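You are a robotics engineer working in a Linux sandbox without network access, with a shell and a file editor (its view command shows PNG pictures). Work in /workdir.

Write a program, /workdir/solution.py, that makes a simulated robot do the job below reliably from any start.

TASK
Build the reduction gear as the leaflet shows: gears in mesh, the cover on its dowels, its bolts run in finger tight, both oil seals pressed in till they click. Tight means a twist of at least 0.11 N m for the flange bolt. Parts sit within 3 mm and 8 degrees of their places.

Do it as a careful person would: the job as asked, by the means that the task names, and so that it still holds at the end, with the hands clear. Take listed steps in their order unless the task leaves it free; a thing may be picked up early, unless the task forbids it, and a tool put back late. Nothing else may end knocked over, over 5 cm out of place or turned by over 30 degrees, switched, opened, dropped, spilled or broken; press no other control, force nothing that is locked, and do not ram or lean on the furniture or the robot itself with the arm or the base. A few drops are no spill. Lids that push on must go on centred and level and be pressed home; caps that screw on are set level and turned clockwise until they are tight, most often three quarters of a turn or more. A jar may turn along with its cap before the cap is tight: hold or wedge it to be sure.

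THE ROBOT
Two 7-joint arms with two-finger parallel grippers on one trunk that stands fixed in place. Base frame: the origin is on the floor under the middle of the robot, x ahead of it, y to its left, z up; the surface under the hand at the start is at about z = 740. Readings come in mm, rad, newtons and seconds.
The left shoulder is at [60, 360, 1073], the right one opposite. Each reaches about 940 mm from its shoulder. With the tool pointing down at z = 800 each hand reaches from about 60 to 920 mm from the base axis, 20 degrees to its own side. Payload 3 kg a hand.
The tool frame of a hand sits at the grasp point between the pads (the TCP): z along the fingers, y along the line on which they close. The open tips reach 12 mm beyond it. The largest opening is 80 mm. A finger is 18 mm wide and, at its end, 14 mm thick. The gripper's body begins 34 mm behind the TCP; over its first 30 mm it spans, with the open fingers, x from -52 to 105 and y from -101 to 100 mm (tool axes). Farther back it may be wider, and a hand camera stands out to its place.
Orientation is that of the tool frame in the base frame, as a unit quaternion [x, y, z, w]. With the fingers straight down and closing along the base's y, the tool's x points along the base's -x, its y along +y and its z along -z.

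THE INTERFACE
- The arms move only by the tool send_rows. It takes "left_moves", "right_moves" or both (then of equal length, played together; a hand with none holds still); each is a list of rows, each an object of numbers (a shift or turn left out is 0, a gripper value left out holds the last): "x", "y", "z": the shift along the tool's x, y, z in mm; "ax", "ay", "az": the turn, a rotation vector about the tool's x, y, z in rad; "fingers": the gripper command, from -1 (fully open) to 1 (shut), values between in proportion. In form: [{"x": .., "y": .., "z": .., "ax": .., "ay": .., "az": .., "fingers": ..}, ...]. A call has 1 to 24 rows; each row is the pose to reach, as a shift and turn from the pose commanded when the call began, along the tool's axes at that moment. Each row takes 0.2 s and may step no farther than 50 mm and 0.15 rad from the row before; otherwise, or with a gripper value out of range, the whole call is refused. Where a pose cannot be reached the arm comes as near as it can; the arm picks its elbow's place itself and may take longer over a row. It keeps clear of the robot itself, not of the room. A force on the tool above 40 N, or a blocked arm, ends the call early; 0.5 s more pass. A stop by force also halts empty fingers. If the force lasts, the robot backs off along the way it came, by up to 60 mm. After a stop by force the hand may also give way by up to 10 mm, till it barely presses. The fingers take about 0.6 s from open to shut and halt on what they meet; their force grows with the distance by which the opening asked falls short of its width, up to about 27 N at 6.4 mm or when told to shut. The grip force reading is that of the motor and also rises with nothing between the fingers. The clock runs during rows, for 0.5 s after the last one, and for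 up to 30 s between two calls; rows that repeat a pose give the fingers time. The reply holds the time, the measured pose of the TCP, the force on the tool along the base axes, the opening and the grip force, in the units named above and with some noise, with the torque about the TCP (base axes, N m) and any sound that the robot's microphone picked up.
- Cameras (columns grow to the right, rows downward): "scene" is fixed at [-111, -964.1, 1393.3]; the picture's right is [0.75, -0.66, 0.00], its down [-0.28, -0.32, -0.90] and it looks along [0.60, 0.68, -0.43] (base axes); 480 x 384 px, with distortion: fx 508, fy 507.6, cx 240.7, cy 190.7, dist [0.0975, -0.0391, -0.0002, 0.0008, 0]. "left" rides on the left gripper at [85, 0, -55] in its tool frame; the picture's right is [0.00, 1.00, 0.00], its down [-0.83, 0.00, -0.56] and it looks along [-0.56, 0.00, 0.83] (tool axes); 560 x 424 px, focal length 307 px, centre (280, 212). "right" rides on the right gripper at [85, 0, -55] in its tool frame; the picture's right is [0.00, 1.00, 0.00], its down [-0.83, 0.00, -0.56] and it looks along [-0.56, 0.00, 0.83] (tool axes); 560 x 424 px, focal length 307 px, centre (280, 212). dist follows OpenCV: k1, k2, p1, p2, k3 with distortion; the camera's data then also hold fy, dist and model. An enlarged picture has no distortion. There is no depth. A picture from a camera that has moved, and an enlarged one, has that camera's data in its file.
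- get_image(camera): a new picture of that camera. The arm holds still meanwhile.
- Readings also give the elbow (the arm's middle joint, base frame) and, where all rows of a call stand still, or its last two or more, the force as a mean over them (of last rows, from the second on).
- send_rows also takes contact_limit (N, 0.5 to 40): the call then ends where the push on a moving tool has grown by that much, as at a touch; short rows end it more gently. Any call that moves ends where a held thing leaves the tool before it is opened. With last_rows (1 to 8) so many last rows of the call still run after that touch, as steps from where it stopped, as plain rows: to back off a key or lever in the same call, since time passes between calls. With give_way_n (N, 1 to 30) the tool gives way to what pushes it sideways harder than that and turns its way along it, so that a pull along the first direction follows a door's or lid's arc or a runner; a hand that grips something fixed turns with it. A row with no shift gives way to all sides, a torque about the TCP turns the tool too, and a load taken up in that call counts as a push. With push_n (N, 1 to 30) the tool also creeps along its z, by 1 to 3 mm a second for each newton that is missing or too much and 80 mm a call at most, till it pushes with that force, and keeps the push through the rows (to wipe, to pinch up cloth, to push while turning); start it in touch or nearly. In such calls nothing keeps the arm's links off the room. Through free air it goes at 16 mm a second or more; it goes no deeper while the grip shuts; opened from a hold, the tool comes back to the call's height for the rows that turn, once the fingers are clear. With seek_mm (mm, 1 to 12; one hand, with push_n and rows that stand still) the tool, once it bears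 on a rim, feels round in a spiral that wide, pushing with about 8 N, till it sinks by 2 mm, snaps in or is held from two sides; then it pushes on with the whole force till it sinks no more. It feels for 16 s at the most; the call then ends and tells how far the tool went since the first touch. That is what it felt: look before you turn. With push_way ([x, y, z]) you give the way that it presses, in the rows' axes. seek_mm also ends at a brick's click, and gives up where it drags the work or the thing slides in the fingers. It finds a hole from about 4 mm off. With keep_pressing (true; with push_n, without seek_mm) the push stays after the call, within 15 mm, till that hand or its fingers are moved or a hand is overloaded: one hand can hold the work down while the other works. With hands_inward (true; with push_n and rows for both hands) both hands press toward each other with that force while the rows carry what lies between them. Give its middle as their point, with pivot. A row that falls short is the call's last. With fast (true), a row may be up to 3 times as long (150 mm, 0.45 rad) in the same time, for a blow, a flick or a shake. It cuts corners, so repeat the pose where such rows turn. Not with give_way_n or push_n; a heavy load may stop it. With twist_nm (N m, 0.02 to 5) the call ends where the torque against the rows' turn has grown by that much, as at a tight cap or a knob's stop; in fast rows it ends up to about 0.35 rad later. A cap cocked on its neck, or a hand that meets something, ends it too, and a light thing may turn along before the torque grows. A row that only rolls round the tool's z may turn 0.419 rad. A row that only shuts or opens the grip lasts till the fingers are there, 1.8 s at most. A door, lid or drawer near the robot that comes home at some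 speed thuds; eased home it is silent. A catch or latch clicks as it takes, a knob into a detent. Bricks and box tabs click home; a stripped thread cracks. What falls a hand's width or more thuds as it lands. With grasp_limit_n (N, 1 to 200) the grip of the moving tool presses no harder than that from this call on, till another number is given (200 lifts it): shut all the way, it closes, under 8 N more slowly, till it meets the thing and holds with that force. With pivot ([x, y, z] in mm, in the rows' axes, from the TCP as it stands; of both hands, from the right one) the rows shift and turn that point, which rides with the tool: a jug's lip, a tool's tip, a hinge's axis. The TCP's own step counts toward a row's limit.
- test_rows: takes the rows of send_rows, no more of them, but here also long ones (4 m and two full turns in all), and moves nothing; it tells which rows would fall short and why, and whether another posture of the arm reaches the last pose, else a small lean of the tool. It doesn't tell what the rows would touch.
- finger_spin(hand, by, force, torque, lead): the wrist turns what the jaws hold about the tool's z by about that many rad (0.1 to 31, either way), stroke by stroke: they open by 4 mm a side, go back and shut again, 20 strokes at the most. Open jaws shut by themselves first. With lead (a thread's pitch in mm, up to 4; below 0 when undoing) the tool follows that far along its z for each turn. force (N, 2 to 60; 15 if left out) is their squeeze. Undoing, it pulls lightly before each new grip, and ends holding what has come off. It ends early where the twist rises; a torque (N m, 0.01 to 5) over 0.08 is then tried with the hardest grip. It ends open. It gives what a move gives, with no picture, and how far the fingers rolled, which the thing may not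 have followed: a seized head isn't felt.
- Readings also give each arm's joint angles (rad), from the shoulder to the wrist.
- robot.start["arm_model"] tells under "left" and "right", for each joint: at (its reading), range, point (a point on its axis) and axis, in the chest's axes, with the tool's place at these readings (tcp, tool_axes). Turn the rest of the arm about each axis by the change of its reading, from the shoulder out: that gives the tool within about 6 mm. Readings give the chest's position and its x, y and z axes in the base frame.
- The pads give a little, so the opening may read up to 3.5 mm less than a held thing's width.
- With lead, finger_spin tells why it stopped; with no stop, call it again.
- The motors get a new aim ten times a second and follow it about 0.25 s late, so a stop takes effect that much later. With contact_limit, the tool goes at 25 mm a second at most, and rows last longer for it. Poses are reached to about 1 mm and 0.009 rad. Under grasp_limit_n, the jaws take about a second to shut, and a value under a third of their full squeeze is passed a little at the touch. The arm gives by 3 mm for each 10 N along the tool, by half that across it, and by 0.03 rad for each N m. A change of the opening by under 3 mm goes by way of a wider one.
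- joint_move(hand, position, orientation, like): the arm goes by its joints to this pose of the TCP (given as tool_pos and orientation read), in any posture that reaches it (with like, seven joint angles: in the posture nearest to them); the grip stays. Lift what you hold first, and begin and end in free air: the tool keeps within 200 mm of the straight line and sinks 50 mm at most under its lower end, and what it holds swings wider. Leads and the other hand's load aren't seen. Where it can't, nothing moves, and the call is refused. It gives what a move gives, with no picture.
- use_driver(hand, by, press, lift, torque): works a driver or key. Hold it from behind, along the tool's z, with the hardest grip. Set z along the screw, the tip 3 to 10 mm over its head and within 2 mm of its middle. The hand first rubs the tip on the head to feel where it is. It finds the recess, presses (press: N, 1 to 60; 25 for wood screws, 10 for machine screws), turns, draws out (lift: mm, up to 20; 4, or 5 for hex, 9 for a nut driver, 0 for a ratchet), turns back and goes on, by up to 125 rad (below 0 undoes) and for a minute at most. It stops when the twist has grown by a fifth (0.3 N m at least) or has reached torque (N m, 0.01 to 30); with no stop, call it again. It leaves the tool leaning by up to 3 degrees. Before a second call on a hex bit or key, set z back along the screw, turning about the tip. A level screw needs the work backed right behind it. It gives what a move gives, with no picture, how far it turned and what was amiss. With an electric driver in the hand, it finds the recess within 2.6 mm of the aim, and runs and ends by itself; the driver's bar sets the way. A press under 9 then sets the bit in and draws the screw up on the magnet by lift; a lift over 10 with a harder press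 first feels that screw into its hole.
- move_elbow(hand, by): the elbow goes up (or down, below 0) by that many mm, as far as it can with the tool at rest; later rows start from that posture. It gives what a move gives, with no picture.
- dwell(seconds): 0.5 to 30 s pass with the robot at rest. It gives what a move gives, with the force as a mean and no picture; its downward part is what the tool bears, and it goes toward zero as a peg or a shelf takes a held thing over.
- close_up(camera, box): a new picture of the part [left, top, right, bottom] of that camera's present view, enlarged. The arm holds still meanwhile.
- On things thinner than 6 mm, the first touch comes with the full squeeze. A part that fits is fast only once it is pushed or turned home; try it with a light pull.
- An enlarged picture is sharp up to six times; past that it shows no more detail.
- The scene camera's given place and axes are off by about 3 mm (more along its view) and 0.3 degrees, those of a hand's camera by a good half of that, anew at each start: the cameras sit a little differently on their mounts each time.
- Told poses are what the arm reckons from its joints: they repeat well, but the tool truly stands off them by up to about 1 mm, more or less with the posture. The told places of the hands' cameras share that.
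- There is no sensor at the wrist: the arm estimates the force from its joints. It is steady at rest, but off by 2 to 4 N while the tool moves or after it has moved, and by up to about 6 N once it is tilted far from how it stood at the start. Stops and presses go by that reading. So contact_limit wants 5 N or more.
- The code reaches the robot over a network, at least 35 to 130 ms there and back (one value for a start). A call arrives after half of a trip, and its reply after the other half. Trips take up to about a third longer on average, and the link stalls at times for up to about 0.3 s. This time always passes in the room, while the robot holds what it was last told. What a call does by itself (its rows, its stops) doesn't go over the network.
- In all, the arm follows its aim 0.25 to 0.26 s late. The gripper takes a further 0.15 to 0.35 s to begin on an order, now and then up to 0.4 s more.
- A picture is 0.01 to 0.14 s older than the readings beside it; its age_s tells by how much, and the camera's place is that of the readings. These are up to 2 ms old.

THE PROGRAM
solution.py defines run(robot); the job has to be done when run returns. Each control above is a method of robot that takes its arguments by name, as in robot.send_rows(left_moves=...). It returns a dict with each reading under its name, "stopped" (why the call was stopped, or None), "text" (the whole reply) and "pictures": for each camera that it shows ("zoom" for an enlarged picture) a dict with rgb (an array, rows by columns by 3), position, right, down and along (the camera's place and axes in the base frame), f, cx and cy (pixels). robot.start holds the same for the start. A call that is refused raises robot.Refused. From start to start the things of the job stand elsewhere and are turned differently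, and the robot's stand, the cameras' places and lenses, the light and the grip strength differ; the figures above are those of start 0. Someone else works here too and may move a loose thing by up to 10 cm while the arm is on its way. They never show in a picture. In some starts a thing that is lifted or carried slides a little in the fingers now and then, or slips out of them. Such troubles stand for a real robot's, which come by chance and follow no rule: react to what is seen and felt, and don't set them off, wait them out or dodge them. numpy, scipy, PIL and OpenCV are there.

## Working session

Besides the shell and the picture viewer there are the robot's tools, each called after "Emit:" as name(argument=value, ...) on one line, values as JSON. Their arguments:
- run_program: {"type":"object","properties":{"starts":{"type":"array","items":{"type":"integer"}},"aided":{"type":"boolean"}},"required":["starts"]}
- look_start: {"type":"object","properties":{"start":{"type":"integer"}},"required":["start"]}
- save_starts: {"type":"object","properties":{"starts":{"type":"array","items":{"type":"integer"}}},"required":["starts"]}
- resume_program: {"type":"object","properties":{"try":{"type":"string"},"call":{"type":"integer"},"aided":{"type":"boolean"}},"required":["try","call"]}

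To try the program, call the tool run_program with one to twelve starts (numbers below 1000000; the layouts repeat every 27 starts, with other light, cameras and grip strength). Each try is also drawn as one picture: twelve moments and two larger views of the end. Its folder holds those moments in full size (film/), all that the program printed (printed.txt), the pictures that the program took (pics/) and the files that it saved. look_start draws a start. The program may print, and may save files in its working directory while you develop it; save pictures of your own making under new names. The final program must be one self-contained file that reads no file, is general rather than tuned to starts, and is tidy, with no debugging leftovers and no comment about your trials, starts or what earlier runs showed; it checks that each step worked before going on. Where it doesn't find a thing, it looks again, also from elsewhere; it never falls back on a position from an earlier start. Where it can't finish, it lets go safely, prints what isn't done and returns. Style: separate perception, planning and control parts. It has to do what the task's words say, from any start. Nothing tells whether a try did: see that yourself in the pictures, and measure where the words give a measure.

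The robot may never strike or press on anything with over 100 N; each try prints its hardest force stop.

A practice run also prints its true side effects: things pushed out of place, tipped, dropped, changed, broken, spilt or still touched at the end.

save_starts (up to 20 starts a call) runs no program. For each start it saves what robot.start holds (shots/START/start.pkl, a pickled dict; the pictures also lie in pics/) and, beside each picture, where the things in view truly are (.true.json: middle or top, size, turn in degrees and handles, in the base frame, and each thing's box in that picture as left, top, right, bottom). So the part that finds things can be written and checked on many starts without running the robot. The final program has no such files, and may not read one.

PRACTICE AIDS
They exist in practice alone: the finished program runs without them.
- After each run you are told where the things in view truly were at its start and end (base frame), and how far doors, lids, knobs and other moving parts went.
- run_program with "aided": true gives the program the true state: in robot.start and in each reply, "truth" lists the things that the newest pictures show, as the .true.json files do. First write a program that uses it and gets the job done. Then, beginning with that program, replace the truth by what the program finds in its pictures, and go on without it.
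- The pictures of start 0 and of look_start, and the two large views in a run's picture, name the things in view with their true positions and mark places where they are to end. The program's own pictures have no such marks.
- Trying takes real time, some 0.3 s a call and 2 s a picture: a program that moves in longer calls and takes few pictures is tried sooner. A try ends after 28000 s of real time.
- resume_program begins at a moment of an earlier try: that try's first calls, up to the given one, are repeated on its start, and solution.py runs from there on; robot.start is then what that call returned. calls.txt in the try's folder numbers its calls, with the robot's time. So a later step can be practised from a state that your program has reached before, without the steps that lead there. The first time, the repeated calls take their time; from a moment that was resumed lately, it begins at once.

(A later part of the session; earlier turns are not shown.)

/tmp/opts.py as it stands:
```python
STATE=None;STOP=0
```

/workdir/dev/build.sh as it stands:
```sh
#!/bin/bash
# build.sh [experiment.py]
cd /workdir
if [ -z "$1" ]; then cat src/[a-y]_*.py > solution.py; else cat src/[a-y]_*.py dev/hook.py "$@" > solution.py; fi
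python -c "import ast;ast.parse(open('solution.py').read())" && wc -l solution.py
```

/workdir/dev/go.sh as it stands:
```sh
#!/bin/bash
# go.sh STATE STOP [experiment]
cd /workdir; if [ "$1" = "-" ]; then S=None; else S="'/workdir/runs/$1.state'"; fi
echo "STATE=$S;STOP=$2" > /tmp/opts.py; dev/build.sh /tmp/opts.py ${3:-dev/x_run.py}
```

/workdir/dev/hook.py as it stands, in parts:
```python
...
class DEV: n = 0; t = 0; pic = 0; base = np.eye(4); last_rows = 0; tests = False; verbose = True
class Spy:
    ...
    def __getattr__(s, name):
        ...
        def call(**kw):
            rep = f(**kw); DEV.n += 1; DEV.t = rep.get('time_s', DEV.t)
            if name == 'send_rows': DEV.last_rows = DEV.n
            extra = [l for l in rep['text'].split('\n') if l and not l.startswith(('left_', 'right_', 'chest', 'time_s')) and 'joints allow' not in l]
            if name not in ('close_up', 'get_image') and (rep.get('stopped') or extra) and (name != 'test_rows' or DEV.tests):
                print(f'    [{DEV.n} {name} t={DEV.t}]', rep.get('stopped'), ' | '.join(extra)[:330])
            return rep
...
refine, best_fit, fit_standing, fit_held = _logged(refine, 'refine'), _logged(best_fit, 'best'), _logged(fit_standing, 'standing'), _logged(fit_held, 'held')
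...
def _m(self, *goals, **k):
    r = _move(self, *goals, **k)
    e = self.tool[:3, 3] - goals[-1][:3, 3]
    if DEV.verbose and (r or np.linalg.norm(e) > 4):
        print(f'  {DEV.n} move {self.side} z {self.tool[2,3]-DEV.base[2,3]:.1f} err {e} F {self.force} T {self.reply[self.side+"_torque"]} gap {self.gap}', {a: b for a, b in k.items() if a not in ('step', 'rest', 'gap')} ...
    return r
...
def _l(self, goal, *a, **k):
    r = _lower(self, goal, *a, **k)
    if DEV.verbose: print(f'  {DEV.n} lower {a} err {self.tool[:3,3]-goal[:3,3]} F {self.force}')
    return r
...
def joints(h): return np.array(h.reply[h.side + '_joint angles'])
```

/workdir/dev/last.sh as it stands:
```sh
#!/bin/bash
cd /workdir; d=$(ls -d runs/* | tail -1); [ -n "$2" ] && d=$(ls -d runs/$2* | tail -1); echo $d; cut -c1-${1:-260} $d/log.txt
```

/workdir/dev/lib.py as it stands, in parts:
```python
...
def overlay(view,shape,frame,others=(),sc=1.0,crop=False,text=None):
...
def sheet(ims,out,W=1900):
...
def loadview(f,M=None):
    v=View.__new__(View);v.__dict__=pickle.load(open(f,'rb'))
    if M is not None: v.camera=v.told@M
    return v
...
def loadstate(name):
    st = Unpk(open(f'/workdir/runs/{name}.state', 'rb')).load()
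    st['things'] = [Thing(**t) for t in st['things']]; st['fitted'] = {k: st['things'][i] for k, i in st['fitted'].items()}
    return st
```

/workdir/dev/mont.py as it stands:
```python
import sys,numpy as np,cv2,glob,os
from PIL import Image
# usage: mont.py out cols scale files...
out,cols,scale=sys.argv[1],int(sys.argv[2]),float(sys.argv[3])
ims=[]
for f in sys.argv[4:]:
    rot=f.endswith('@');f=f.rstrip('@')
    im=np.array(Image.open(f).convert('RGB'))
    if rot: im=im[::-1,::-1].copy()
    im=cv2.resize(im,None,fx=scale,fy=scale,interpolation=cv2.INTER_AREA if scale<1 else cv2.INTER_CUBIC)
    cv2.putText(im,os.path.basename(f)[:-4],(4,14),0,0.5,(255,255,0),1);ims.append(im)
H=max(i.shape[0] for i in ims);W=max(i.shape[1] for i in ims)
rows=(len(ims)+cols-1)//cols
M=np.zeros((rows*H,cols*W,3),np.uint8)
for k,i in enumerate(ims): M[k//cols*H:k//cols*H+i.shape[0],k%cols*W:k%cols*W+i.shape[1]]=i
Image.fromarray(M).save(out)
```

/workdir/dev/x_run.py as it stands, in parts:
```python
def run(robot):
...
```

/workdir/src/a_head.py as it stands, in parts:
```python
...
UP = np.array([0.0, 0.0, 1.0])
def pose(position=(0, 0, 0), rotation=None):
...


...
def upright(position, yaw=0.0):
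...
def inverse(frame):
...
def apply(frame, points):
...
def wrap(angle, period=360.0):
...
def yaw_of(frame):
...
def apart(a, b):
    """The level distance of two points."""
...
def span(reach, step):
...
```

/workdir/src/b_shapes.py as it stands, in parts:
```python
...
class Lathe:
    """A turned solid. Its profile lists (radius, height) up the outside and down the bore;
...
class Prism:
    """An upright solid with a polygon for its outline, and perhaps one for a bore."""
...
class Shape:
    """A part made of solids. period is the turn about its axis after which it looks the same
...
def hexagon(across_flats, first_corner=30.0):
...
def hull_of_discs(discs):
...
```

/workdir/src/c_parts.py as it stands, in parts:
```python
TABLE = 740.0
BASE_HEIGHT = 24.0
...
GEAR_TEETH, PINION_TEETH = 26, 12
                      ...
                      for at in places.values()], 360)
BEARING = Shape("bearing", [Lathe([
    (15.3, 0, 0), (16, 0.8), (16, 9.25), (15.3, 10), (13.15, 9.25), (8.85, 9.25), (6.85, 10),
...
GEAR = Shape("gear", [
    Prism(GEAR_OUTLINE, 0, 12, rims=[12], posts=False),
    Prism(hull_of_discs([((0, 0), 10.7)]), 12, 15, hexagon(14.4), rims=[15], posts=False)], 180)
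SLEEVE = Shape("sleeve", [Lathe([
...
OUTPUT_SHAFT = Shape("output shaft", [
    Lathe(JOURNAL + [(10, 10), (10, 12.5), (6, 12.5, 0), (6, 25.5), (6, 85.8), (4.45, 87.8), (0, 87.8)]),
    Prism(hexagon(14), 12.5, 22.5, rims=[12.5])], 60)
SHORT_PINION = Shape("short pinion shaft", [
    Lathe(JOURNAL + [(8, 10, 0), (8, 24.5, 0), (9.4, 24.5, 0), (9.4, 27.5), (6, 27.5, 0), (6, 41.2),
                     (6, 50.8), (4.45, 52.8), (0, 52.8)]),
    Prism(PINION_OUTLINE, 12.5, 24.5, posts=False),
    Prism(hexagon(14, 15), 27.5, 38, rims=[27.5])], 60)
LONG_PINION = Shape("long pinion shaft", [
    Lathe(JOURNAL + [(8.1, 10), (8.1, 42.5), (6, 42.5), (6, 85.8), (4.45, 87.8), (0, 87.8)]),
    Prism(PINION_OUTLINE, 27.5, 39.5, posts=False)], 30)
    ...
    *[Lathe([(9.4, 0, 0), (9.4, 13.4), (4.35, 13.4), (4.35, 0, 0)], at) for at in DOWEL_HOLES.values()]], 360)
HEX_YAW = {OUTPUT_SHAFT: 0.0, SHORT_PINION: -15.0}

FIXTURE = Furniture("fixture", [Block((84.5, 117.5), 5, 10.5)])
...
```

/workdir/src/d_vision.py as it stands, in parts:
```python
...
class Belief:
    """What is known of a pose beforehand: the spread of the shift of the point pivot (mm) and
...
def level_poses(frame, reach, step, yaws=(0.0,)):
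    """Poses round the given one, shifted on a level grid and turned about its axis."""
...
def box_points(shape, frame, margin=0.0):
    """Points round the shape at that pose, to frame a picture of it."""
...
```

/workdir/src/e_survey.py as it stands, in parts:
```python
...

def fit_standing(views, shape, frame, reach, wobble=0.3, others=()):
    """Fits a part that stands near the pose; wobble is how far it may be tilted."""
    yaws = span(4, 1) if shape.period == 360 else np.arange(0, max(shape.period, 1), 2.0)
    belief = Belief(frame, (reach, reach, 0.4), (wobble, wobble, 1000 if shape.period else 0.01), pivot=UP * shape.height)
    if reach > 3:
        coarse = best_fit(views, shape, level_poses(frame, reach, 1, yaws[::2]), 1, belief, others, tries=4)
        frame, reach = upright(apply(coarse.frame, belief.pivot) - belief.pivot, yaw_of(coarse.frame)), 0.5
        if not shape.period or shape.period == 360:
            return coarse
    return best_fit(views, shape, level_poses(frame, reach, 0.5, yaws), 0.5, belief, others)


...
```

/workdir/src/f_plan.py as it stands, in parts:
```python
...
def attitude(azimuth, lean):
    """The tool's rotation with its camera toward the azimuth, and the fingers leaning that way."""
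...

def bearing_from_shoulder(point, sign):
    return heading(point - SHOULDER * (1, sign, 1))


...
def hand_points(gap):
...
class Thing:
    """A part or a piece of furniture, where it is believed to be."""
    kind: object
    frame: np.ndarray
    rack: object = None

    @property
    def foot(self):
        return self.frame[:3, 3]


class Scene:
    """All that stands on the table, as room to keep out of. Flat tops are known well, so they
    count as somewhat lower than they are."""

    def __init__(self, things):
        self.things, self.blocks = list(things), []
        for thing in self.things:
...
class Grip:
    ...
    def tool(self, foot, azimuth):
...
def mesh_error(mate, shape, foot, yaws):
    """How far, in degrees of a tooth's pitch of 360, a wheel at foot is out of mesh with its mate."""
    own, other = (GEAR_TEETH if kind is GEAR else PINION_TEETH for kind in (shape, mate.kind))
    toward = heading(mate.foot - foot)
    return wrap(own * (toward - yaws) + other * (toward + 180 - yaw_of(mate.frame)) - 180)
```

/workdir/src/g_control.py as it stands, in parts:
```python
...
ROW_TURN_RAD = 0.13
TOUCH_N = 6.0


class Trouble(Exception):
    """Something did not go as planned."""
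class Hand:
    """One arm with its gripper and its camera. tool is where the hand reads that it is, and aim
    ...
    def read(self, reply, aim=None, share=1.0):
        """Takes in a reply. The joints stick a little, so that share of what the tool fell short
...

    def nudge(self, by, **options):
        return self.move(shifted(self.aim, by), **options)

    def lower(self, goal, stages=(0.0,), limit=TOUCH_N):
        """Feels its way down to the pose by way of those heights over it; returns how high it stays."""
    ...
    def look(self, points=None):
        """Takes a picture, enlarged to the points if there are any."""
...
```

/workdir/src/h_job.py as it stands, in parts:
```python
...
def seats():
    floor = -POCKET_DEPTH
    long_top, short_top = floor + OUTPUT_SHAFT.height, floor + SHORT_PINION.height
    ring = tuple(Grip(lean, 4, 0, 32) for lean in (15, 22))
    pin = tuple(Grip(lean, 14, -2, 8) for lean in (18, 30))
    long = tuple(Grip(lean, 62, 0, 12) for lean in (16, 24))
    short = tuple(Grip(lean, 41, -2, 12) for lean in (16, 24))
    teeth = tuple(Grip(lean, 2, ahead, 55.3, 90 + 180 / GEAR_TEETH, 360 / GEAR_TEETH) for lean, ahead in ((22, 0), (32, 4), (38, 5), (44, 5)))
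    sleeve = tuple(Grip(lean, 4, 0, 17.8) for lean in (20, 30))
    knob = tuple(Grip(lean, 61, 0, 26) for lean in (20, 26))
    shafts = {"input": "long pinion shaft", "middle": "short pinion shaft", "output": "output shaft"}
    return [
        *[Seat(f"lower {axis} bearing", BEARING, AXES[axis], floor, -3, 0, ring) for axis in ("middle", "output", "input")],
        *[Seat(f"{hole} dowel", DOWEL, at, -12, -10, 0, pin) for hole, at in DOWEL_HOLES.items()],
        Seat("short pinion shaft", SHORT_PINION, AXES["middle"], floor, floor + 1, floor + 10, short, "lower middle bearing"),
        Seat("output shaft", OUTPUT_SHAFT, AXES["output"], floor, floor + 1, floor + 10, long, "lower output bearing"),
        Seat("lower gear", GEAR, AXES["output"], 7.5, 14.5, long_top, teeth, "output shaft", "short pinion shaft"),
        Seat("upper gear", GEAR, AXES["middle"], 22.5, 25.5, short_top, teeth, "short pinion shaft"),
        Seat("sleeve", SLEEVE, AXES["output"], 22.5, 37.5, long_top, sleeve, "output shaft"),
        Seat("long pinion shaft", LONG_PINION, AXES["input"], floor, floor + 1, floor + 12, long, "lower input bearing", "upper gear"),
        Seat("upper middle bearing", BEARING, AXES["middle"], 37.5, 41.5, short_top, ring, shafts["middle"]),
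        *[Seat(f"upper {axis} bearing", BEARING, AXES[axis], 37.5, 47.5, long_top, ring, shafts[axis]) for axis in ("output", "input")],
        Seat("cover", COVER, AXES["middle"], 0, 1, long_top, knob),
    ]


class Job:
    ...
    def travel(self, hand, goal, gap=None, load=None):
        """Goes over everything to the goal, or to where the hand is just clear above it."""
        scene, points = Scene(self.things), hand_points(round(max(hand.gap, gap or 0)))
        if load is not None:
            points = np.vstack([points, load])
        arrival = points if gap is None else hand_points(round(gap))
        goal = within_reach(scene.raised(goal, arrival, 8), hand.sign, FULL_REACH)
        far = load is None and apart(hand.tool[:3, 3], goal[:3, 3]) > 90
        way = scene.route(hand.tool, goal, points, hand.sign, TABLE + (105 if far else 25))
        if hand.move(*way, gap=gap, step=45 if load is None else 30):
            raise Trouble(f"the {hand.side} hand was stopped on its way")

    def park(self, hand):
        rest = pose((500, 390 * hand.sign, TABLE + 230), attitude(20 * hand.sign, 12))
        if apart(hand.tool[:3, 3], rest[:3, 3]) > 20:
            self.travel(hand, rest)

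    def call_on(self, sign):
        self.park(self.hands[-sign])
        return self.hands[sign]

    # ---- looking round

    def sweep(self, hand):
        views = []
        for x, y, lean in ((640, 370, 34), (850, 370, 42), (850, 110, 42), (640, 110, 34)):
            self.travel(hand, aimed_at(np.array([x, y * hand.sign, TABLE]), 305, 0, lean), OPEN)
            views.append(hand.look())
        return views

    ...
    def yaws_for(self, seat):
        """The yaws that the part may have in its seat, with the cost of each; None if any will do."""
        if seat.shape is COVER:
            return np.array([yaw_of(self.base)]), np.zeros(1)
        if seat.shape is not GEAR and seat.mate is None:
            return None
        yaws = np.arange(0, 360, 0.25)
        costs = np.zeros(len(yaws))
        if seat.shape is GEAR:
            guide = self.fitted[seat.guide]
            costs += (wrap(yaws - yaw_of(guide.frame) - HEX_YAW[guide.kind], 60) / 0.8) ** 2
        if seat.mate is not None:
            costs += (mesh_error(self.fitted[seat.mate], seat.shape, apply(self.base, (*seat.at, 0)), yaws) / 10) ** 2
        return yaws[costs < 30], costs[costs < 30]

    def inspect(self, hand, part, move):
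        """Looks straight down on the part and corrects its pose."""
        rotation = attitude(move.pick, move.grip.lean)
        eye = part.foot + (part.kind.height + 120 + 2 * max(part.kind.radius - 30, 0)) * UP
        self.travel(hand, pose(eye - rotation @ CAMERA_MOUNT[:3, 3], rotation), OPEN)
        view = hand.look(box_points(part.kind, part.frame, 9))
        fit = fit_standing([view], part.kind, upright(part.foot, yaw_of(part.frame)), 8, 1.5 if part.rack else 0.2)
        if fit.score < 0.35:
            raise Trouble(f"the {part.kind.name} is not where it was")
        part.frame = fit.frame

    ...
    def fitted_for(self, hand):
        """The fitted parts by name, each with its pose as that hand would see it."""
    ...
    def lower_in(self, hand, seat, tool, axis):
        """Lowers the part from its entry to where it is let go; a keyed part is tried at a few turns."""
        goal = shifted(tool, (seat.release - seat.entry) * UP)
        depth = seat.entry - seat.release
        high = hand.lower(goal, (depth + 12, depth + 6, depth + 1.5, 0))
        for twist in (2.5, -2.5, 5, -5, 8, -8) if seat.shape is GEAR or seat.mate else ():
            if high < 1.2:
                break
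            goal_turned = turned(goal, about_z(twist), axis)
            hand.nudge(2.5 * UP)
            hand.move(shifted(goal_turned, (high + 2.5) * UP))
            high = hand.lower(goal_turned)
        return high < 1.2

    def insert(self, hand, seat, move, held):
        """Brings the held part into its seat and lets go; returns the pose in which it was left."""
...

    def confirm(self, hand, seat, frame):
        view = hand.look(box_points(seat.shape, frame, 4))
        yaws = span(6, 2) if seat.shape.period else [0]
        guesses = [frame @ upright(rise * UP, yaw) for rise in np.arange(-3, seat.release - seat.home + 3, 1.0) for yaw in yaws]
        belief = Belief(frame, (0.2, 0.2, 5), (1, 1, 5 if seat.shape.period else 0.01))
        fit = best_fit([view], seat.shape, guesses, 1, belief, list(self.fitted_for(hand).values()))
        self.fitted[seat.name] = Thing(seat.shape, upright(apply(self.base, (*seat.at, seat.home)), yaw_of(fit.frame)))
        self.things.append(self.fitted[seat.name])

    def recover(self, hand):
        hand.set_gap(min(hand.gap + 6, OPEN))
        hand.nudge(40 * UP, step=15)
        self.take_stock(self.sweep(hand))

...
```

```bash
cd /workdir; dev/last.sh 220
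```

```text
runs/018_start0
r [ 500. -390.  970.] -20 12 [ 0.14 -0.24 -0.22  2.69 -0.23  0.5  -2.68] 1399.2
l [600. 370. 951.] 0 34 [-0.09  0.09  0.16  2.58  0.48 -0.12 -3.57] 1381.0
l [781. 370. 944.] 0 42 [-0.04  0.52  0.04  2.    0.09 -0.11 -3.25] 1305.9
l [781. 109. 945.] 0 42 [ 0.88  0.72 -0.58  1.8   0.23  0.06 -2.82] 1266.0
l [600. 111. 951.] 0 34 [ 1.51  0.39 -1.03  2.39  0.14  0.04 -2.67] 1349.1
l [756.  24. 861.] -40 34 [ 0.11  0.84  0.36  1.66 -0.29  0.12 -3.28] 1226.0
l [758. -87. 913.] 0 30 [ 0.72  0.9  -0.17  1.26 -0.3   0.58 -2.28] 1205.0
l [797.  84. 916.] 0 15 [ 0.39  0.8  -0.02  1.35 -0.12  0.75 -2.69] 1234.1
l [781.  -3. 873.] 45 15 [ 0.61  1.11 -0.19  0.87 -0.09  1.1  -1.79] 1141.8
l [772.  43. 877.] 110 5 [ 0.58  1.09 -0.29  0.87  0.21  1.26 -0.86] 1149.2
l [500. 390. 970.] 20 12 [ 0.44 -0.27 -0.53  2.68 -0.38  0.52 -2.57] 1397.0
r [ 601. -370.  952.] 0 34 [-0.12  0.09  0.18  2.58  0.42 -0.13 -3.51] 1381.2
r [ 781. -370.  945.] 0 42 [-0.02  0.52  0.02  2.    0.09 -0.12 -3.24] 1306.0
r [ 781. -110.  944.] 0 42 [ 0.88  0.72 -0.58  1.8   0.21  0.06 -2.8 ] 1265.2
r [ 600. -110.  951.] 0 34 [ 1.52  0.39 -1.03  2.39  0.14  0.04 -2.68] 1349.0
r [758. -26. 861.] 40 34 [ 0.12  0.84  0.34  1.67 -0.23  0.11 -3.33] 1226.0
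r [759.  86. 913.] 0 30 [ 0.75  0.91 -0.22  1.25 -0.25  0.58 -2.31] 1202.9
r [798. -85. 916.] 0 15 [ 0.42  0.81 -0.07  1.33 -0.07  0.77 -2.71] 1231.8
r [782.   2. 873.] -45 15 [ 0.63  1.11 -0.23  0.87 -0.05  1.11 -1.8 ] 1139.9
r [773. -44. 877.] -110 5 [ 0.59  1.1  -0.33  0.86  0.24  1.27 -0.87] 1147.3
  v0040_0 best cover 0.80 [ 830.24 -240.61  740.8 ] yaw 2.5 tilt [-0.03 -0.03]
r [ 499. -389.  970.] -20 12 [ 0.49 -0.28 -0.58  2.68 -0.42  0.53 -2.53] 1395.8
l [620. 200. 830.] 0 15 [ 0.56  0.46 -0.25  2.26  0.14  0.18 -2.93] 1320.1
l [790.   0. 830.] -12 15 [ 0.56  1.05 -0.15  1.13  0.08  0.72 -2.9 ] 1159.0
l [640. 400. 830.] 40 38 [ 0.89  0.74 -0.83  2.37  0.13 -0.17 -2.26] 1268.0
l [790. -30. 870.] -50 38 [-0.01  1.08  0.63  1.36 -0.54  0.27 -3.37] 1162.0
l [830. 240. 860.] 20 16 [ 0.11  0.87  0.08  1.38 -0.32  0.68 -2.41] 1215.0
l [790.  38. 830.] 44 15 [ 0.48  1.09 -0.03  1.   -0.27  0.98 -1.76] 1144.9
l [500. 390. 970.] 20 12 [ 0.11 -0.24 -0.19  2.69 -0.21  0.49 -2.69] 1398.9
    joint [ 0.46 -0.27 -0.55  2.68 -0.4   0.52 -2.56] [500.2 390.3 970.3] 106.9
l [620. 200. 830.] 0 15 [ 0.58  0.46 -0.27  2.26  0.16  0.19 -2.94] 1320.0
    [51 move_elbow t=110.7] None left hand out of reach, approached as far as the arm can: row 1
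    elbow [ 0.58  0.46 -0.27  2.26  0.16  0.19 -2.94] 1320.0 110.7
l [789.  -1. 830.] -12 15 [ 0.57  1.05 -0.16  1.13  0.1   0.72 -2.91] 1158.0
    [53 move_elbow t=114.0] None left hand out of reach, approached as far as the arm can: row 1
    elbow [ 0.57  1.05 -0.16  1.13  0.1   0.72 -2.91] 1158.0 114.0
l [639. 400. 829.] 40 38 [ 0.89  0.75 -0.83  2.37  0.15 -0.18 -2.27] 1267.1
    [55 move_elbow t=120.3] None left hand out of reach, approached as far as the arm can: row 1
    elbow [ 0.42  0.52 -0.54  2.16 -1.63  0.16 -0.83] 1311.0 120.3
l [790. -30. 870.] -50 38 [-0.14  1.2   0.83  1.32 -0.91  0.36 -3.19] 1136.9
    [57 move_elbow t=125.8] None left hand out of reach, approached as far as the arm can: row 1
    elbow [ 0.05  1.04  0.55  1.38 -0.34  0.24 -3.5 ] 1171.0 125.8
l [828. 241. 860.] 20 16 [ 0.19  0.86 -0.03  1.39 -0.19  0.66 -2.48] 1217.0
    [59 move_elbow t=130.2] None left hand out of reach, approached as far as the arm can: row 1
    elbow [ 0.19  0.86 -0.03  1.39 -0.19  0.66 -2.48] 1217.0 130.2
l [790.  38. 829.] 44 15 [ 0.54  1.1  -0.13  0.99 -0.15  0.98 -1.8 ] 1142.1
    [61 move_elbow t=133.3] None left hand out of reach, approached as far as the arm can: row 1
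    elbow [ 0.54  1.1  -0.13  0.99 -0.15  0.98 -1.81] 1142.7 133.3
l [500. 390. 969.] 20 12 [ 0.25 -0.25 -0.34  2.69 -0.28  0.5  -2.64] 1398.1
    joint [ 0.45 -0.27 -0.55  2.68 -0.39  0.52 -2.56] [499.7 390.  969.2] 138.5
```

```bash
cd /workdir; python - <<'E'
p='src/g_control.py';s=open(p).read()
s=s.replace('''    def nudge(self''','''    @property
    def twist(self):
        """How far the upper arm has rolled from its plain posture, in rad."""
        return abs(self.reply[f"{self.side}_joint angles"][2])

    def swing_to(self, goal):
        """Goes to the pose by the joints, and arrives in the plain posture."""
        orientation = Rotation.from_matrix(goal[:3, :3]).as_quat()
        self.read(self.robot.joint_move(hand=self.side, position=goal[:3, 3].tolist(), orientation=orientation.tolist(), like=PLAIN_POSTURE))

    def nudge(self''')
s=s.replace("TOUCH_N = 6.0\n","TOUCH_N = 6.0\nPLAIN_POSTURE = [0.0, 0.3, 0.0, 2.1, 0.0, 0.7, -2.6]\n")
open(p,'w').write(s)
p='src/h_job.py';s=open(p).read()
s=s.replace('''        scene, points = Scene(self.things), hand_points(round(max(hand.gap, gap or 0)))
''','''        if hand.twist > 1.4:
            self.straighten(hand)
        scene, points = Scene(self.things), hand_points(round(max(hand.gap, gap or 0)))
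''')
a=s.index("    def park(");b=s.index("    # ---- looking round")
s=s[:a]+'''    def straighten(self, hand):
        """Unwinds the shoulder, whose joints creep against each other as the arm goes to and fro."""
        hand.nudge(max(TABLE + 190 - hand.tool[2, 3], 0) * UP)
        hand.swing_to(resting_pose(hand.sign))

    def call_on(self, sign):
        """The hand of that side, in a plain posture and with the other one out of its way."""
        hand, other = self.hands[sign], self.hands[-sign]
        if apart(other.tool[:3, 3], resting_pose(-sign)[:3, 3]) > 20:
            self.travel(other, resting_pose(-sign))
        if hand.twist > 0.9:
            self.straighten(hand)
        return hand

'''+s[b:]
s=s.replace("for x, y, lean in ((640, 370, 34), (850, 370, 42), (850, 110, 42), (640, 110, 34)):","for x, y, lean in ((640, 370, 29), (850, 370, 42), (850, 110, 42), (640, 110, 29)):")
s=s.replace('''        high = hand.lower(goal, (depth + 12, depth + 6, depth + 1.5, 0))
''','''        high = hand.lower(goal, (depth + 12, depth + 6, depth + 1.5, 0))
        if high > 1.2:
            high = hand.lower(goal)
''')
s=s.replace("DOWEL, at, -12, -10, 0, pin)","DOWEL, at, -14, -10, 0, pin)")
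s=s.replace("belief, list(self.fitted_for(hand).values()))","belief, [(SLAB, hand.base), *self.fitted_for(hand).values()])")
open(p,'w').write(s)
p='src/f_plan.py';s=open(p).read()
s=s.replace('''def bearing_from_shoulder''','''def resting_pose(sign):
    return pose((620, 410 * sign, TABLE + 200), attitude(15 * sign, 5))


def bearing_from_shoulder''')
open(p,'w').write(s)
p='src/c_parts.py';s=open(p).read()
s=s.replace('BEARING = Shape("bearing"','SLAB = Shape("face of the base", [Prism(hull_of_discs([((0, -20), 65), ((0, 20), 65)]), -BASE_HEIGHT, 0)])\nBEARING = Shape("bearing"')
open(p,'w').write(s)
p='dev/hook.py';s=open(p).read()
s+='''
_sw = Hand.swing_to
def _s(self, goal):
    a = joints(self); _sw(self, goal); print('  straighten', a, joints(self))
Hand.swing_to = _s
'''
open(p,'w').write(s)
E
dev/go.sh 017_start0/s05 11
```

```text
1557 solution.py
```

Emit:
resume_program(try="017_start0", call=158)

```text
start 0: the program ran to its end; ended at 425 s after 121 calls; force stops 0; side effects: none; picture: runs/019_start0/film.png
truly, at the start (base frame, mm): shaft bearing middle [620.0, 62.0, 745.0], turned -61.0 degrees; shaft bearing middle [682.0, 181.0, 745.0], turned -107.0 degrees; shaft bearing middle [765.0, 180.0, 745.0], turned -81.0 degrees; shaft bearing middle [700.0, 246.0, 745.0], turned -123.0 degrees; shaft bearing middle [587.0, 311.0, 745.0], turned -123.0 degrees; shaft bearing middle [625.0, 213.0, 745.0], turned -109.0 degrees; long pinion shaft middle [826.0, 296.0, 788.0], turned -86.0 degrees; short pinion shaft middle [835.0, 173.0, 771.0], turned -86.0 degrees; output shaft middle [830.0, 235.0, 788.0], turned -86.0 degrees; large gear middle [680.0, 426.0, 747.0], turned -55.0 degrees; large gear middle [858.0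, 432.0, 747.0], turned -112.0 degrees; spacer sleeve middle [868.0, -373.0, 747.0], turned -71.0 degrees; gear cover middle [828.0, -247.0, 776.0], turned -88.0 degrees; dowel pin middle [683.0, -183.0, 758.0], turned -85.0 degrees; dowel pin middle [687.0, -226.0, 758.0], turned -85.0 degrees; flange bolt middle [729.0, -294.0, 779.0], turned -119.0 degrees
truly, at the end (base frame, mm): shaft bearing middle [682.0, 181.0, 745.0], turned -107.0 degrees; shaft bearing middle [790.0, 38.0, 764.0], turned -37.0 degrees; shaft bearing middle [700.0, 246.0, 745.0], turned -123.0 degrees; shaft bearing middle [587.0, 311.0, 745.0], turned -123.0 degrees; shaft bearing middle [790.0, 0.0, 764.0], turned -119.0 degrees; long pinion shaft middle [790.0, 39.0, 803.0], turned -118.0 degrees; short pinion shaft middle [790.0, 0.0, 786.0], turned -114.0 degrees; output shaft middle [790.0, -38.0, 803.0], turned -99.0 degrees; large gear middle [790.0, -38.0, 779.0], turned 142.0 degrees; large gear middle [790.0, 1.0, 794.0], turned -173.0 degrees; spacer sleeve middle [790.0, -38.0, 794.0], turned -33.0 degrees; gear cover middle [828.0, -247.0, 776.0], turned -88.0 degrees; dowel pin middle [790.0, 71.0, 764.0], turned -49.0 degrees; dowel pin middle [746.0, -20.0, 764.0], turned -95.0 degrees; flange bolt middle [729.0, -294.0, 779.0], turned -119.0 degrees; flange bolt middle [706.0, -336.0, 779.0], turned -119.0 degrees
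```

```bash
cd /workdir; dev/last.sh 220
```

```text
runs/019_start0
== short pinion shaft
  straighten [ 2.23  0.36 -2.23  2.68  0.43  0.53 -3.14] [-0.17  0.18  0.09  2.22 -0.05  0.65 -2.93]
  v0163_0 standing short pinion shaft 0.55 [ 46.14 172.48 -19.75] yaw 19.3 tilt [ 0.22 -0.07]
  plan left strain 24.0 lean 16 pick 19 place -12
  166 lower ((4, 0), 8) err [ 0.3  -0.01  0.01] F [0.4 0.9 0.1]
  167 gap 0 -> 11.3 gf 26.9 F [0.7 1.1 0.2]
  v0170_1 held short pinion shaft 0.55 moved [-0.27 -0.02  0.67] turned [ 0.75 -0.09  0.27] gap 11.3
  v0171_2 refine bearing 0.73 [ 0.1   0.19 -4.65] yaw -5.8 tilt [ 0.29 -0.09]
  175 lower ((21.0, 15.0, 10.5, 0),) err [ 0.31 -0.13  0.06] F [ 1.2 -1.8  0.7]
  176 gap 16.0 -> 16.4 gf 0.0 F [ 1.2 -1.6  1.7]
  v0178_3 best short pinion shaft 0.61 [ 0.2   0.37 -3.63] yaw -11.4 tilt [ 0.57 -0.02]
STATE s06 call 179 t 275.0 wall 35
== output shaft
  v0181_4 standing output shaft 0.61 [ 40.96 234.96 -19.91] yaw 5.4 tilt [ 0.15 -0.09]
  plan left strain 22.8 lean 16 pick 5 place -12
  184 lower ((4, 0), 8) err [-0.15  0.09 -0.09] F [1.  1.8 1.9]
  185 gap 0 -> 11.7 gf 26.9 F [1.2 1.3 2. ]
  v0188_5 held output shaft 0.70 moved [-0.24  0.01  0.8 ] turned [ 0.38  0.21 -0.88] gap 11.7
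  v0189_6 refine bearing 0.76 [ -0.19 -38.28  -4.79] yaw -68.1 tilt [ 0.24 -0.08]
  193 lower ((21.0, 15.0, 10.5, 0),) err [ 0.6  -0.1  -0.21] F [ 1.5  1.8 -0.3]
  194 gap 16.0 -> 15.6 gf 0.0 F [1.1 2.1 0.4]
  v0196_7 best output shaft 0.69 [  0.09 -38.05  -4.1 ] yaw -13.1 tilt [0.18 0.  ]
STATE s07 call 197 t 298.7 wall 65
== lower gear
  v0199_8 standing gear 0.65 [-109.39  426.22  -23.37] yaw 28.4 tilt [-0.01  0.01]
  plan left strain 37.7 lean 38 pick 111 place -50
  202 lower ((4, 0), 8) err [-0.15  0.08 -0.21] F [-0.3  0.   0.6]
  203 gap 0 -> 55.0 gf 27.2 F [-0.4  0.   0.5]
  v0207_9 held gear 0.76 moved [ 0.23 -0.07  0.09] turned [-0.    0.13 -0.01] gap 55.0
  v0208_10 refine output shaft 0.00 [ -0.  -38.3  -5. ] yaw -13.1 tilt [0. 0.]
    [212 send_rows t=327.2] stopped in row 15 (left hand): the force on the tool changed by as much as was asked; the commanded pose now lies on the row's line, as far along as the tool got stopped in row 15 (left hand):
  212 move left z 35.3 err [-0.02 -0.19  4.11] F [0.4 1.4 1.2] T [-0.07, 0.07, 0.07] gap 55.0 {'contact_limit': 6.0}
  212 lower ((np.float64(80.3), np.float64(74.3), np.float64(69.8), 0),) err [-0.02 -0.19  4.11] F [0.4 1.4 1.2]
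    [213 send_rows t=328.4] stopped in row 2 (left hand): the force on the tool changed by as much as was asked; the commanded pose now lies on the row's line, as far along as the tool got stopped in row 2 (left hand): t
  213 move left z 35.3 err [ 0.08 -0.19  4.11] F [0.3 1.5 1.1] T [-0.04, 0.05, -0.01] gap 55.0 {'contact_limit': 6.0}
  213 lower () err [ 0.08 -0.19  4.11] F [0.3 1.5 1.1]
    [216 send_rows t=331.7] stopped in row 3 (left hand): the force on the tool changed by as much as was asked; the commanded pose now lies on the row's line, as far along as the tool got stopped in row 3 (left hand): t
  216 move left z 35.4 err [0.73 0.04 4.21] F [1.3 0.9 1.3] T [0.0, 0.24, -0.01] gap 55.0 {'contact_limit': 6.0}
  216 lower () err [0.73 0.04 4.21] F [1.3 0.9 1.3]
  219 lower () err [ 0.22 -0.22  0.21] F [ 0.6  1.8 -0.4]
  220 gap 59.3 -> 58.9 gf 0.0 F [0.  2.3 0.6]
  v0222_11 best gear 0.69 [ -0.16 -37.98   9.18] yaw -135.2 tilt [-0.34  0.43]
STATE s08 call 223 t 339.4 wall 112
== upper gear
  v0225_12 standing gear 0.64 [ 68.2  432.88 -23.65] yaw 95.5 tilt [-0. -0.]
  plan left strain 24.8 lean 22 pick 26 place -36
  228 lower ((4, 0), 8) err [ 0.39 -0.64  0.17] F [0.4 0.7 2.1]
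  229 gap 0 -> 55.0 gf 27.6 F [0.1 1.  1.9]
  v0232_13 held gear 0.76 moved [-0.4  -0.05  0.22] turned [-0.12  0.15  0.02] gap 55.0
  v0233_14 refine short pinion shaft 0.48 [-0.05  0.76 -4.92] yaw -10.9 tilt [ 0.14 -0.13]
  237 lower ((np.float64(34.3), np.float64(28.299999999999997), np.float64(23.799999999999997), 0),) err [-0.46  0.4  -0.23] F [1.6 0.5 0.8]
  238 gap 59.3 -> 58.9 gf 0.0 F [1.2 2.2 1.9]
  v0240_15 best gear 0.76 [ 0.18  0.52 23.82] yaw 34.0 tilt [ 0.14 -0.16]
STATE s09 call 241 t 368.7 wall 147
== sleeve
  v0244_16 standing sleeve 0.93 [  77.44 -371.65  -24.49] yaw -0.0 tilt [ 0.02 -0.03]
  plan right strain 38.1 lean 20 pick -30 place 8
  247 lower ((4, 0), 8) err [-0.27 -0.31  0.16] F [-0.2 -0.2 -0.5]
  248 gap 0 -> 16.8 gf 27.0 F [-0.6  0.1 -1.8]
  v0251_17 held sleeve 0.81 moved [-1.11  0.03 -1.18] turned [ 0.09  0.38 -0.  ] gap 16.8
  v0252_18 refine output shaft 0.74 [ -0.15 -37.98  -4.94] yaw -10.6 tilt [ 0.03 -0.07]
  256 lower ((np.float64(57.3), np.float64(51.3), np.float64(46.8), 0),) err [ 0.65 -0.17 -0.27] F [0.1 1.1 0.3]
  257 gap 21.8 -> 21.4 gf 0.0 F [-0.5  1.2  0.4]
  v0259_19 best sleeve 0.86 [ -0.29 -38.1   23.4 ] yaw 38.0 tilt [-0.14 -0.11]
STATE s10 call 260 t 397.7 wall 183
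== long pinion shaft
  v0263_20 standing long pinion shaft 0.79 [ 37.06 295.48 -19.28] yaw 19.3 tilt [0.19 0.  ]
  plan left strain 22.3 lean 16 pick 19 place -14
  266 lower ((4, 0), 8) err [-0.1  -0.22 -0.  ] F [0.5 1.2 0.2]
  267 gap 0 -> 11.7 gf 27.0 F [0.4 1.3 0.4]
  v0270_21 held long pinion shaft 0.60 moved [-0.34  0.01  0.34] turned [0.27 0.26 0.13] gap 11.7
  v0271_22 refine bearing 0.79 [-0.17 38.72 -4.8 ] yaw 44.0 tilt [ 0.45 -0.08]
  275 lower ((23.0, 17.0, 12.5, 0),) err [ 0.45 -0.16  0.04] F [2.1 1.4 0.4]
  276 gap 16.0 -> 15.6 gf 0.1 F [0.1 2.4 1.1]
  v0278_23 best long pinion shaft 0.65 [-0.12 38.66 -3.76] yaw -13.5 tilt [ 0.29 -0.09]
STATE s11 call 279 t 425.3 wall 216
```

```bash
cd /workdir; python dev/mont.py dev/a.png 4 0.85 runs/019_start0/{v0199_8,v0225_12,v0163_0,v0178_3,v0181_4,v0196_7,v0207_9,v0233_14}.jpg
```

```text
(no output)
```

View /workdir/dev/a.png

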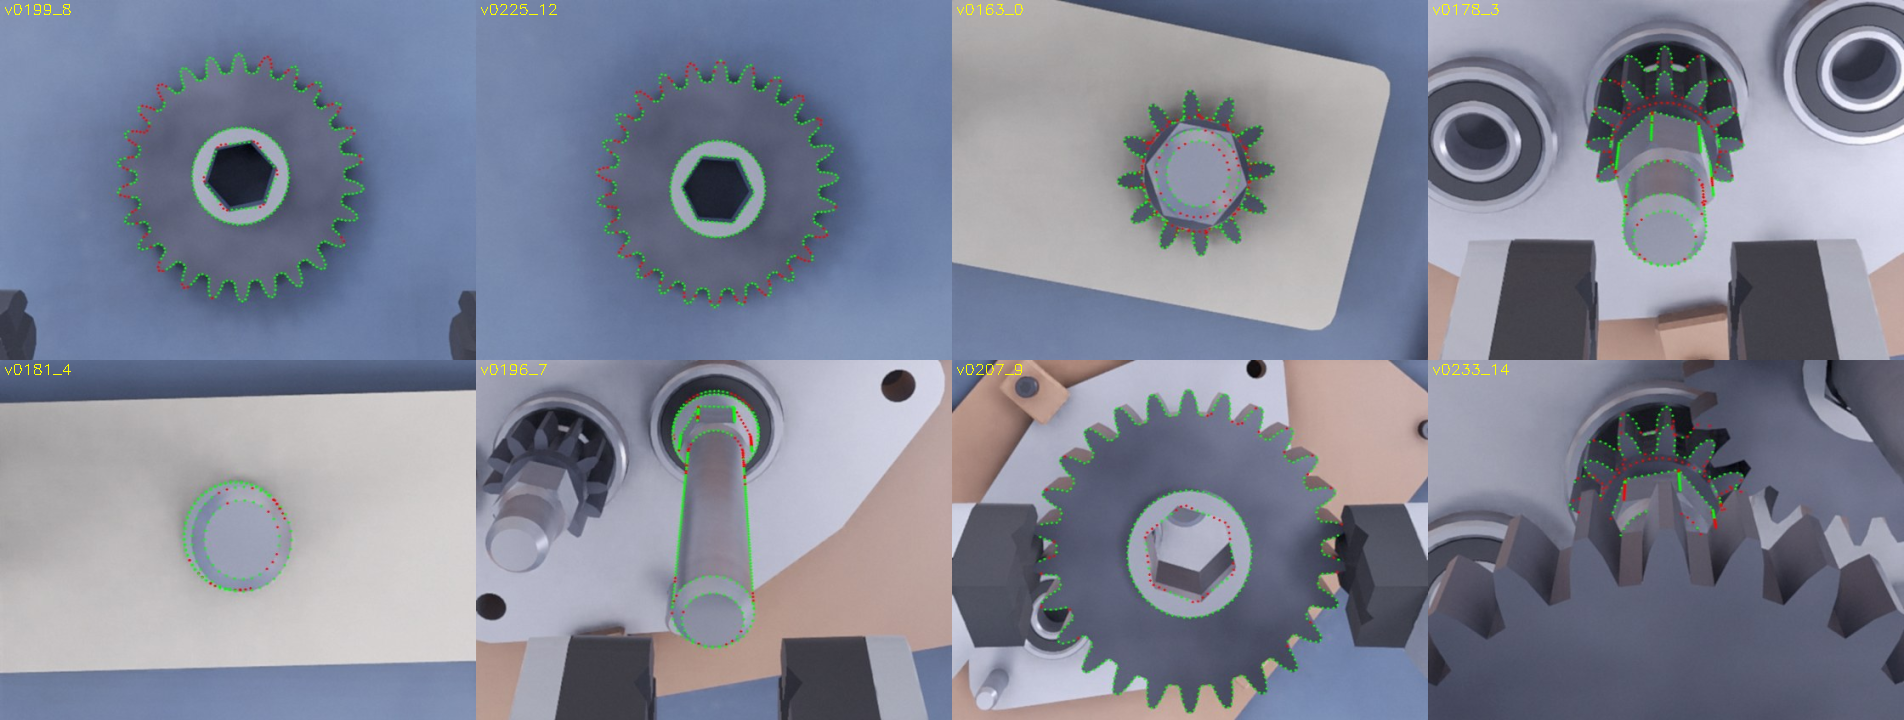

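```bash
cd /workdir; python - <<'E'
p='src/c_parts.py';s=open(p).read()
s=s.replace("12, 15, hexagon(14.4), rims=[15], posts=False)], 180)","12, 15, hexagon(14.4, 0), rims=[15], posts=False)], 180)")
s=s.replace("Prism(hexagon(14), 12.5, 22.5, rims=[12.5])], 60)","Prism(hexagon(14, 0), 12.5, 22.5, rims=[12.5])], 60)")
s=s.replace("Prism(hexagon(14, 15), 27.5, 38, rims=[27.5])], 60)","Prism(hexagon(14, 15), 27.5, 38)], 60)")
s=s.replace("HEX_YAW = {OUTPUT_SHAFT: 0.0, SHORT_PINION: -15.0}\n",'''TEETH = {GEAR: GEAR_TEETH, SHORT_PINION: PINION_TEETH, LONG_PINION: PINION_TEETH}
HEX_CORNER = {OUTPUT_SHAFT: 0.0, SHORT_PINION: 15.0}
FLATS = {GEAR: Shape("bore of the gear", [Prism(hexagon(14.4, 0), 12, 15, rims=[15], posts=False)], 60),
         SHORT_PINION: Shape("flats of the pinion", [SHORT_PINION.solids[2], Lathe([(0, 38), (6, 38, 0), (6, 51.8, 0), (0, 51.8)])], 60)}
''')
open(p,'w').write(s)
p='src/e_survey.py';s=open(p).read()
s=s.replace('''def fit_standing(''','''def match_flats(view, shape, frame, others=()):
    """Teeth look the same after each pitch: turns the pose by as many as make its hexagon fit."""
    if shape not in FLATS:
        return frame
    belief = Belief(frame, (0.2, 0.2, 0.2), (0.01, 0.01, 1000), UP * FLATS[shape].height)
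    flats = best_fit([view], FLATS[shape], level_poses(frame, 0, 1, np.arange(0, 60, 3)), 0.5, belief, others)
    pitches = np.arange(TEETH[shape]) * 360 / TEETH[shape]
    return frame @ upright((0, 0, 0), pitches[np.argmin(np.abs(wrap(yaw_of(frame) + pitches - yaw_of(flats.frame), 60)))])


def fit_standing(''')
open(p,'w').write(s)
p='src/f_plan.py';s=open(p).read()
s=s.replace("""    own, other = (GEAR_TEETH if kind is GEAR else PINION_TEETH for kind in (shape, mate.kind))
""","")
s=s.replace("wrap(own * (toward - yaws) + other * (toward","wrap(TEETH[shape] * (toward - yaws) + TEETH[mate.kind] * (toward")
open(p,'w').write(s)
p='src/h_job.py';s=open(p).read()
s=s.replace("HEX_YAW[","HEX_CORNER[")
s=s.replace("""            raise Trouble(f"the {part.kind.name} is not where it was")
        part.frame = fit.frame""","""            raise Trouble(f"the {part.kind.name} is not where it was")
        part.frame = match_flats(view, part.kind, fit.frame)""")
open(p,'w').write(s)
E
cat > /tmp/t.py <<'E'
import sys;sys.path.insert(0,'/workdir/dev')
from lib import *
st=loadstate('019_start0/s11');B=st['hands'][1.0][1]
ims=[]
for f,S,p,w in (('v0199_8',GEAR,(-109.39,426.22,-23.37),.2),('v0225_12',GEAR,(68.2,432.88,-23.65),.2),('v0163_0',SHORT_PINION,(46.1,172.5,-19.75),1.5),('v0178_3',SHORT_PINION,(0.2,0.3,-4),1),('v0196_7',OUTPUT_SHAFT,(0.1,-38.1,-4.1),1)):
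    v=loadview(f'runs/019_start0/{f}.pkl');fit=fit_standing([v],S,B@pose(p),1,w)
    out=[]
    for k in range(4):
        fr=fit.frame@upright((0,0,0),k*360/TEETH.get(S,6));out.append(round(wrap(yaw_of(match_flats(v,S,fr)),S.period),1))
    fl=match_flats(v,S,fit.frame)
    print(f,round(fit.score,2),round(yaw_of(fit.frame),1),out,(inverse(B)@fit.frame)[:3,3])
    ims.append(overlay(v,S,fl,crop=True))
sheet(ims,'dev/a.png')
E
python /tmp/t.py
```

```text
v0199_8 0.67 69.9 [-54.7, -54.7, -54.7, -54.7] [-109.4   426.23  -23.11]
v0225_12 0.65 67.8 [67.8, 67.8, 67.8, 67.8] [ 68.19 432.88 -23.48]
v0163_0 0.59 19.3 [19.3, 19.3, 19.3, 19.3] [ 45.62 173.15 -19.3 ]
v0178_3 0.59 48.6 [-11.4, -11.4, -11.4, -11.4] [ 0.16  0.43 -3.84]
v0196_7 0.69 16.8 [16.8, 16.8, 16.8, 16.8] [  0.16 -38.03  -4.  ]
```

View /workdir/dev/a.png

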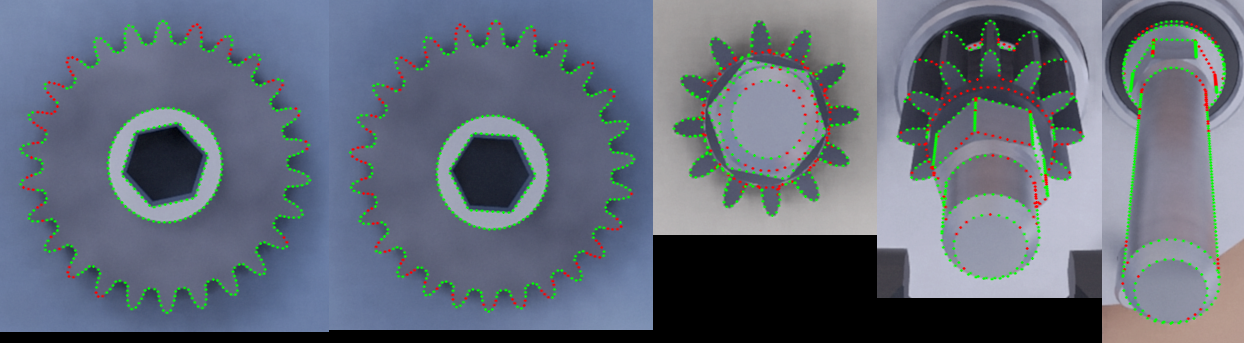

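```bash
cd /workdir; python - <<'E'
p='src/h_job.py';s=open(p).read()
a=s.index("    def confirm(");b=s.index("    def recover(")
s=s[:a]+'''    def confirm(self, hand, seat, frame):
        shape, others = seat.shape, [(SLAB, hand.base), *self.fitted_for(hand).values()]
        view = hand.look(box_points(shape, frame, 4))
        yaws = span(6 if shape.period > 60 else shape.period / 2, 2)
        guesses = [frame @ upright(rise * UP, yaw) for rise in np.arange(-3, seat.release - seat.home + 3, 1.0) for yaw in yaws]
        fit = best_fit([view], shape, guesses, 1, Belief(frame, (0.2, 0.2, 5), (1, 1, 100 if shape.period else 0.01)), others)
        yaw = yaw_of(fit.frame if shape is GEAR else match_flats(view, shape, fit.frame, others))
        self.fitted[seat.name] = Thing(shape, upright(apply(self.base, (*seat.at, seat.home)), yaw))
        self.things.append(self.fitted[seat.name])

'''+s[b:]
open(p,'w').write(s)
p='dev/hook.py';s=open(p).read()
s=s.replace("""print(f'    [{DEV.n} {name} t={DEV.t}]', rep.get('stopped'), ' | '.join(extra)[:330])""","""
                msg = ' | '.join(extra).replace('; the commanded pose now lies on the row\\'s line, as far along as the tool got', '').replace('the force on the tool changed by as much as was asked', 'touch')
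                if not (name == 'send_rows' and msg.endswith('touch') and len(extra) == 1): print(f'    [{DEV.n} {name} t={DEV.t}]', msg[:500])""")
s=s.replace("if DEV.verbose and (r or np.linalg.norm(e) > 4):","if DEV.verbose and 'contact_limit' not in k and (r or np.linalg.norm(e) > 4):")
s=s.replace("lower {a} err","lower err")
open(p,'w').write(s)
E
dev/go.sh 019_start0/s11 15
```

```text
1572 solution.py
```

Emit:
resume_program(try="019_start0", call=279)

```text
start 0: the program ran to its end; ended at 554 s after 87 calls; force stops 0; side effects: gb cover is still touched; picture: runs/020_start0/film.png
truly, at the start (base frame, mm): shaft bearing middle [620.0, 62.0, 745.0], turned -61.0 degrees; shaft bearing middle [682.0, 181.0, 745.0], turned -107.0 degrees; shaft bearing middle [765.0, 180.0, 745.0], turned -81.0 degrees; shaft bearing middle [700.0, 246.0, 745.0], turned -123.0 degrees; shaft bearing middle [587.0, 311.0, 745.0], turned -123.0 degrees; shaft bearing middle [625.0, 213.0, 745.0], turned -109.0 degrees; long pinion shaft middle [826.0, 296.0, 788.0], turned -86.0 degrees; short pinion shaft middle [835.0, 173.0, 771.0], turned -86.0 degrees; output shaft middle [830.0, 235.0, 788.0], turned -86.0 degrees; large gear middle [680.0, 426.0, 747.0], turned -55.0 degrees; large gear middle [858.0, 432.0, 747.0], turned -112.0 degrees; spacer sleeve middle [868.0, -373.0, 747.0], turned -71.0 degrees; gear cover middle [828.0, -247.0, 776.0], turned -88.0 degrees; dowel pin middle [683.0, -183.0, 758.0], turned -85.0 degrees; dowel pin middle [687.0, -226.0, 758.0], turned -85.0 degrees; flange bolt middle [729.0, -294.0, 779.0], turned -119.0 degrees
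truly, at the end (base frame, mm): shaft bearing middle [790.0, -38.0, 764.0], turned -129.0 degrees; shaft bearing middle [790.0, -38.0, 789.0], turned -127.0 degrees; shaft bearing middle [790.0, 38.0, 764.0], turned -37.0 degrees; shaft bearing middle [790.0, 0.0, 805.0], turned -176.0 degrees; shaft bearing middle [790.0, 39.0, 807.0], turned -141.0 degrees; shaft bearing middle [790.0, 0.0, 764.0], turned -120.0 degrees; long pinion shaft middle [790.0, 39.0, 803.0], turned -118.0 degrees; short pinion shaft middle [790.0, 0.0, 786.0], turned -118.0 degrees; output shaft middle [837.0, -139.0, 754.0], turned -53.0 degrees; large gear middle [680.0, 426.0, 747.0], turned -55.0 degrees; large gear middle [858.0, 432.0, 747.0], turned -112.0 degrees; spacer sleeve middle [790.0, -37.0, 776.0], turned -32.0 degrees; gear cover middle [786.0, -5.0, 905.0], turned -90.0 degrees; flange bolt middle [729.0, -294.0, 779.0], turned -119.0 degrees; flange bolt middle [706.0, -336.0, 779.0], turned -119.0 degrees; flange bolt middle [682.0, -378.0, 779.0], turned -119.0 degrees
```

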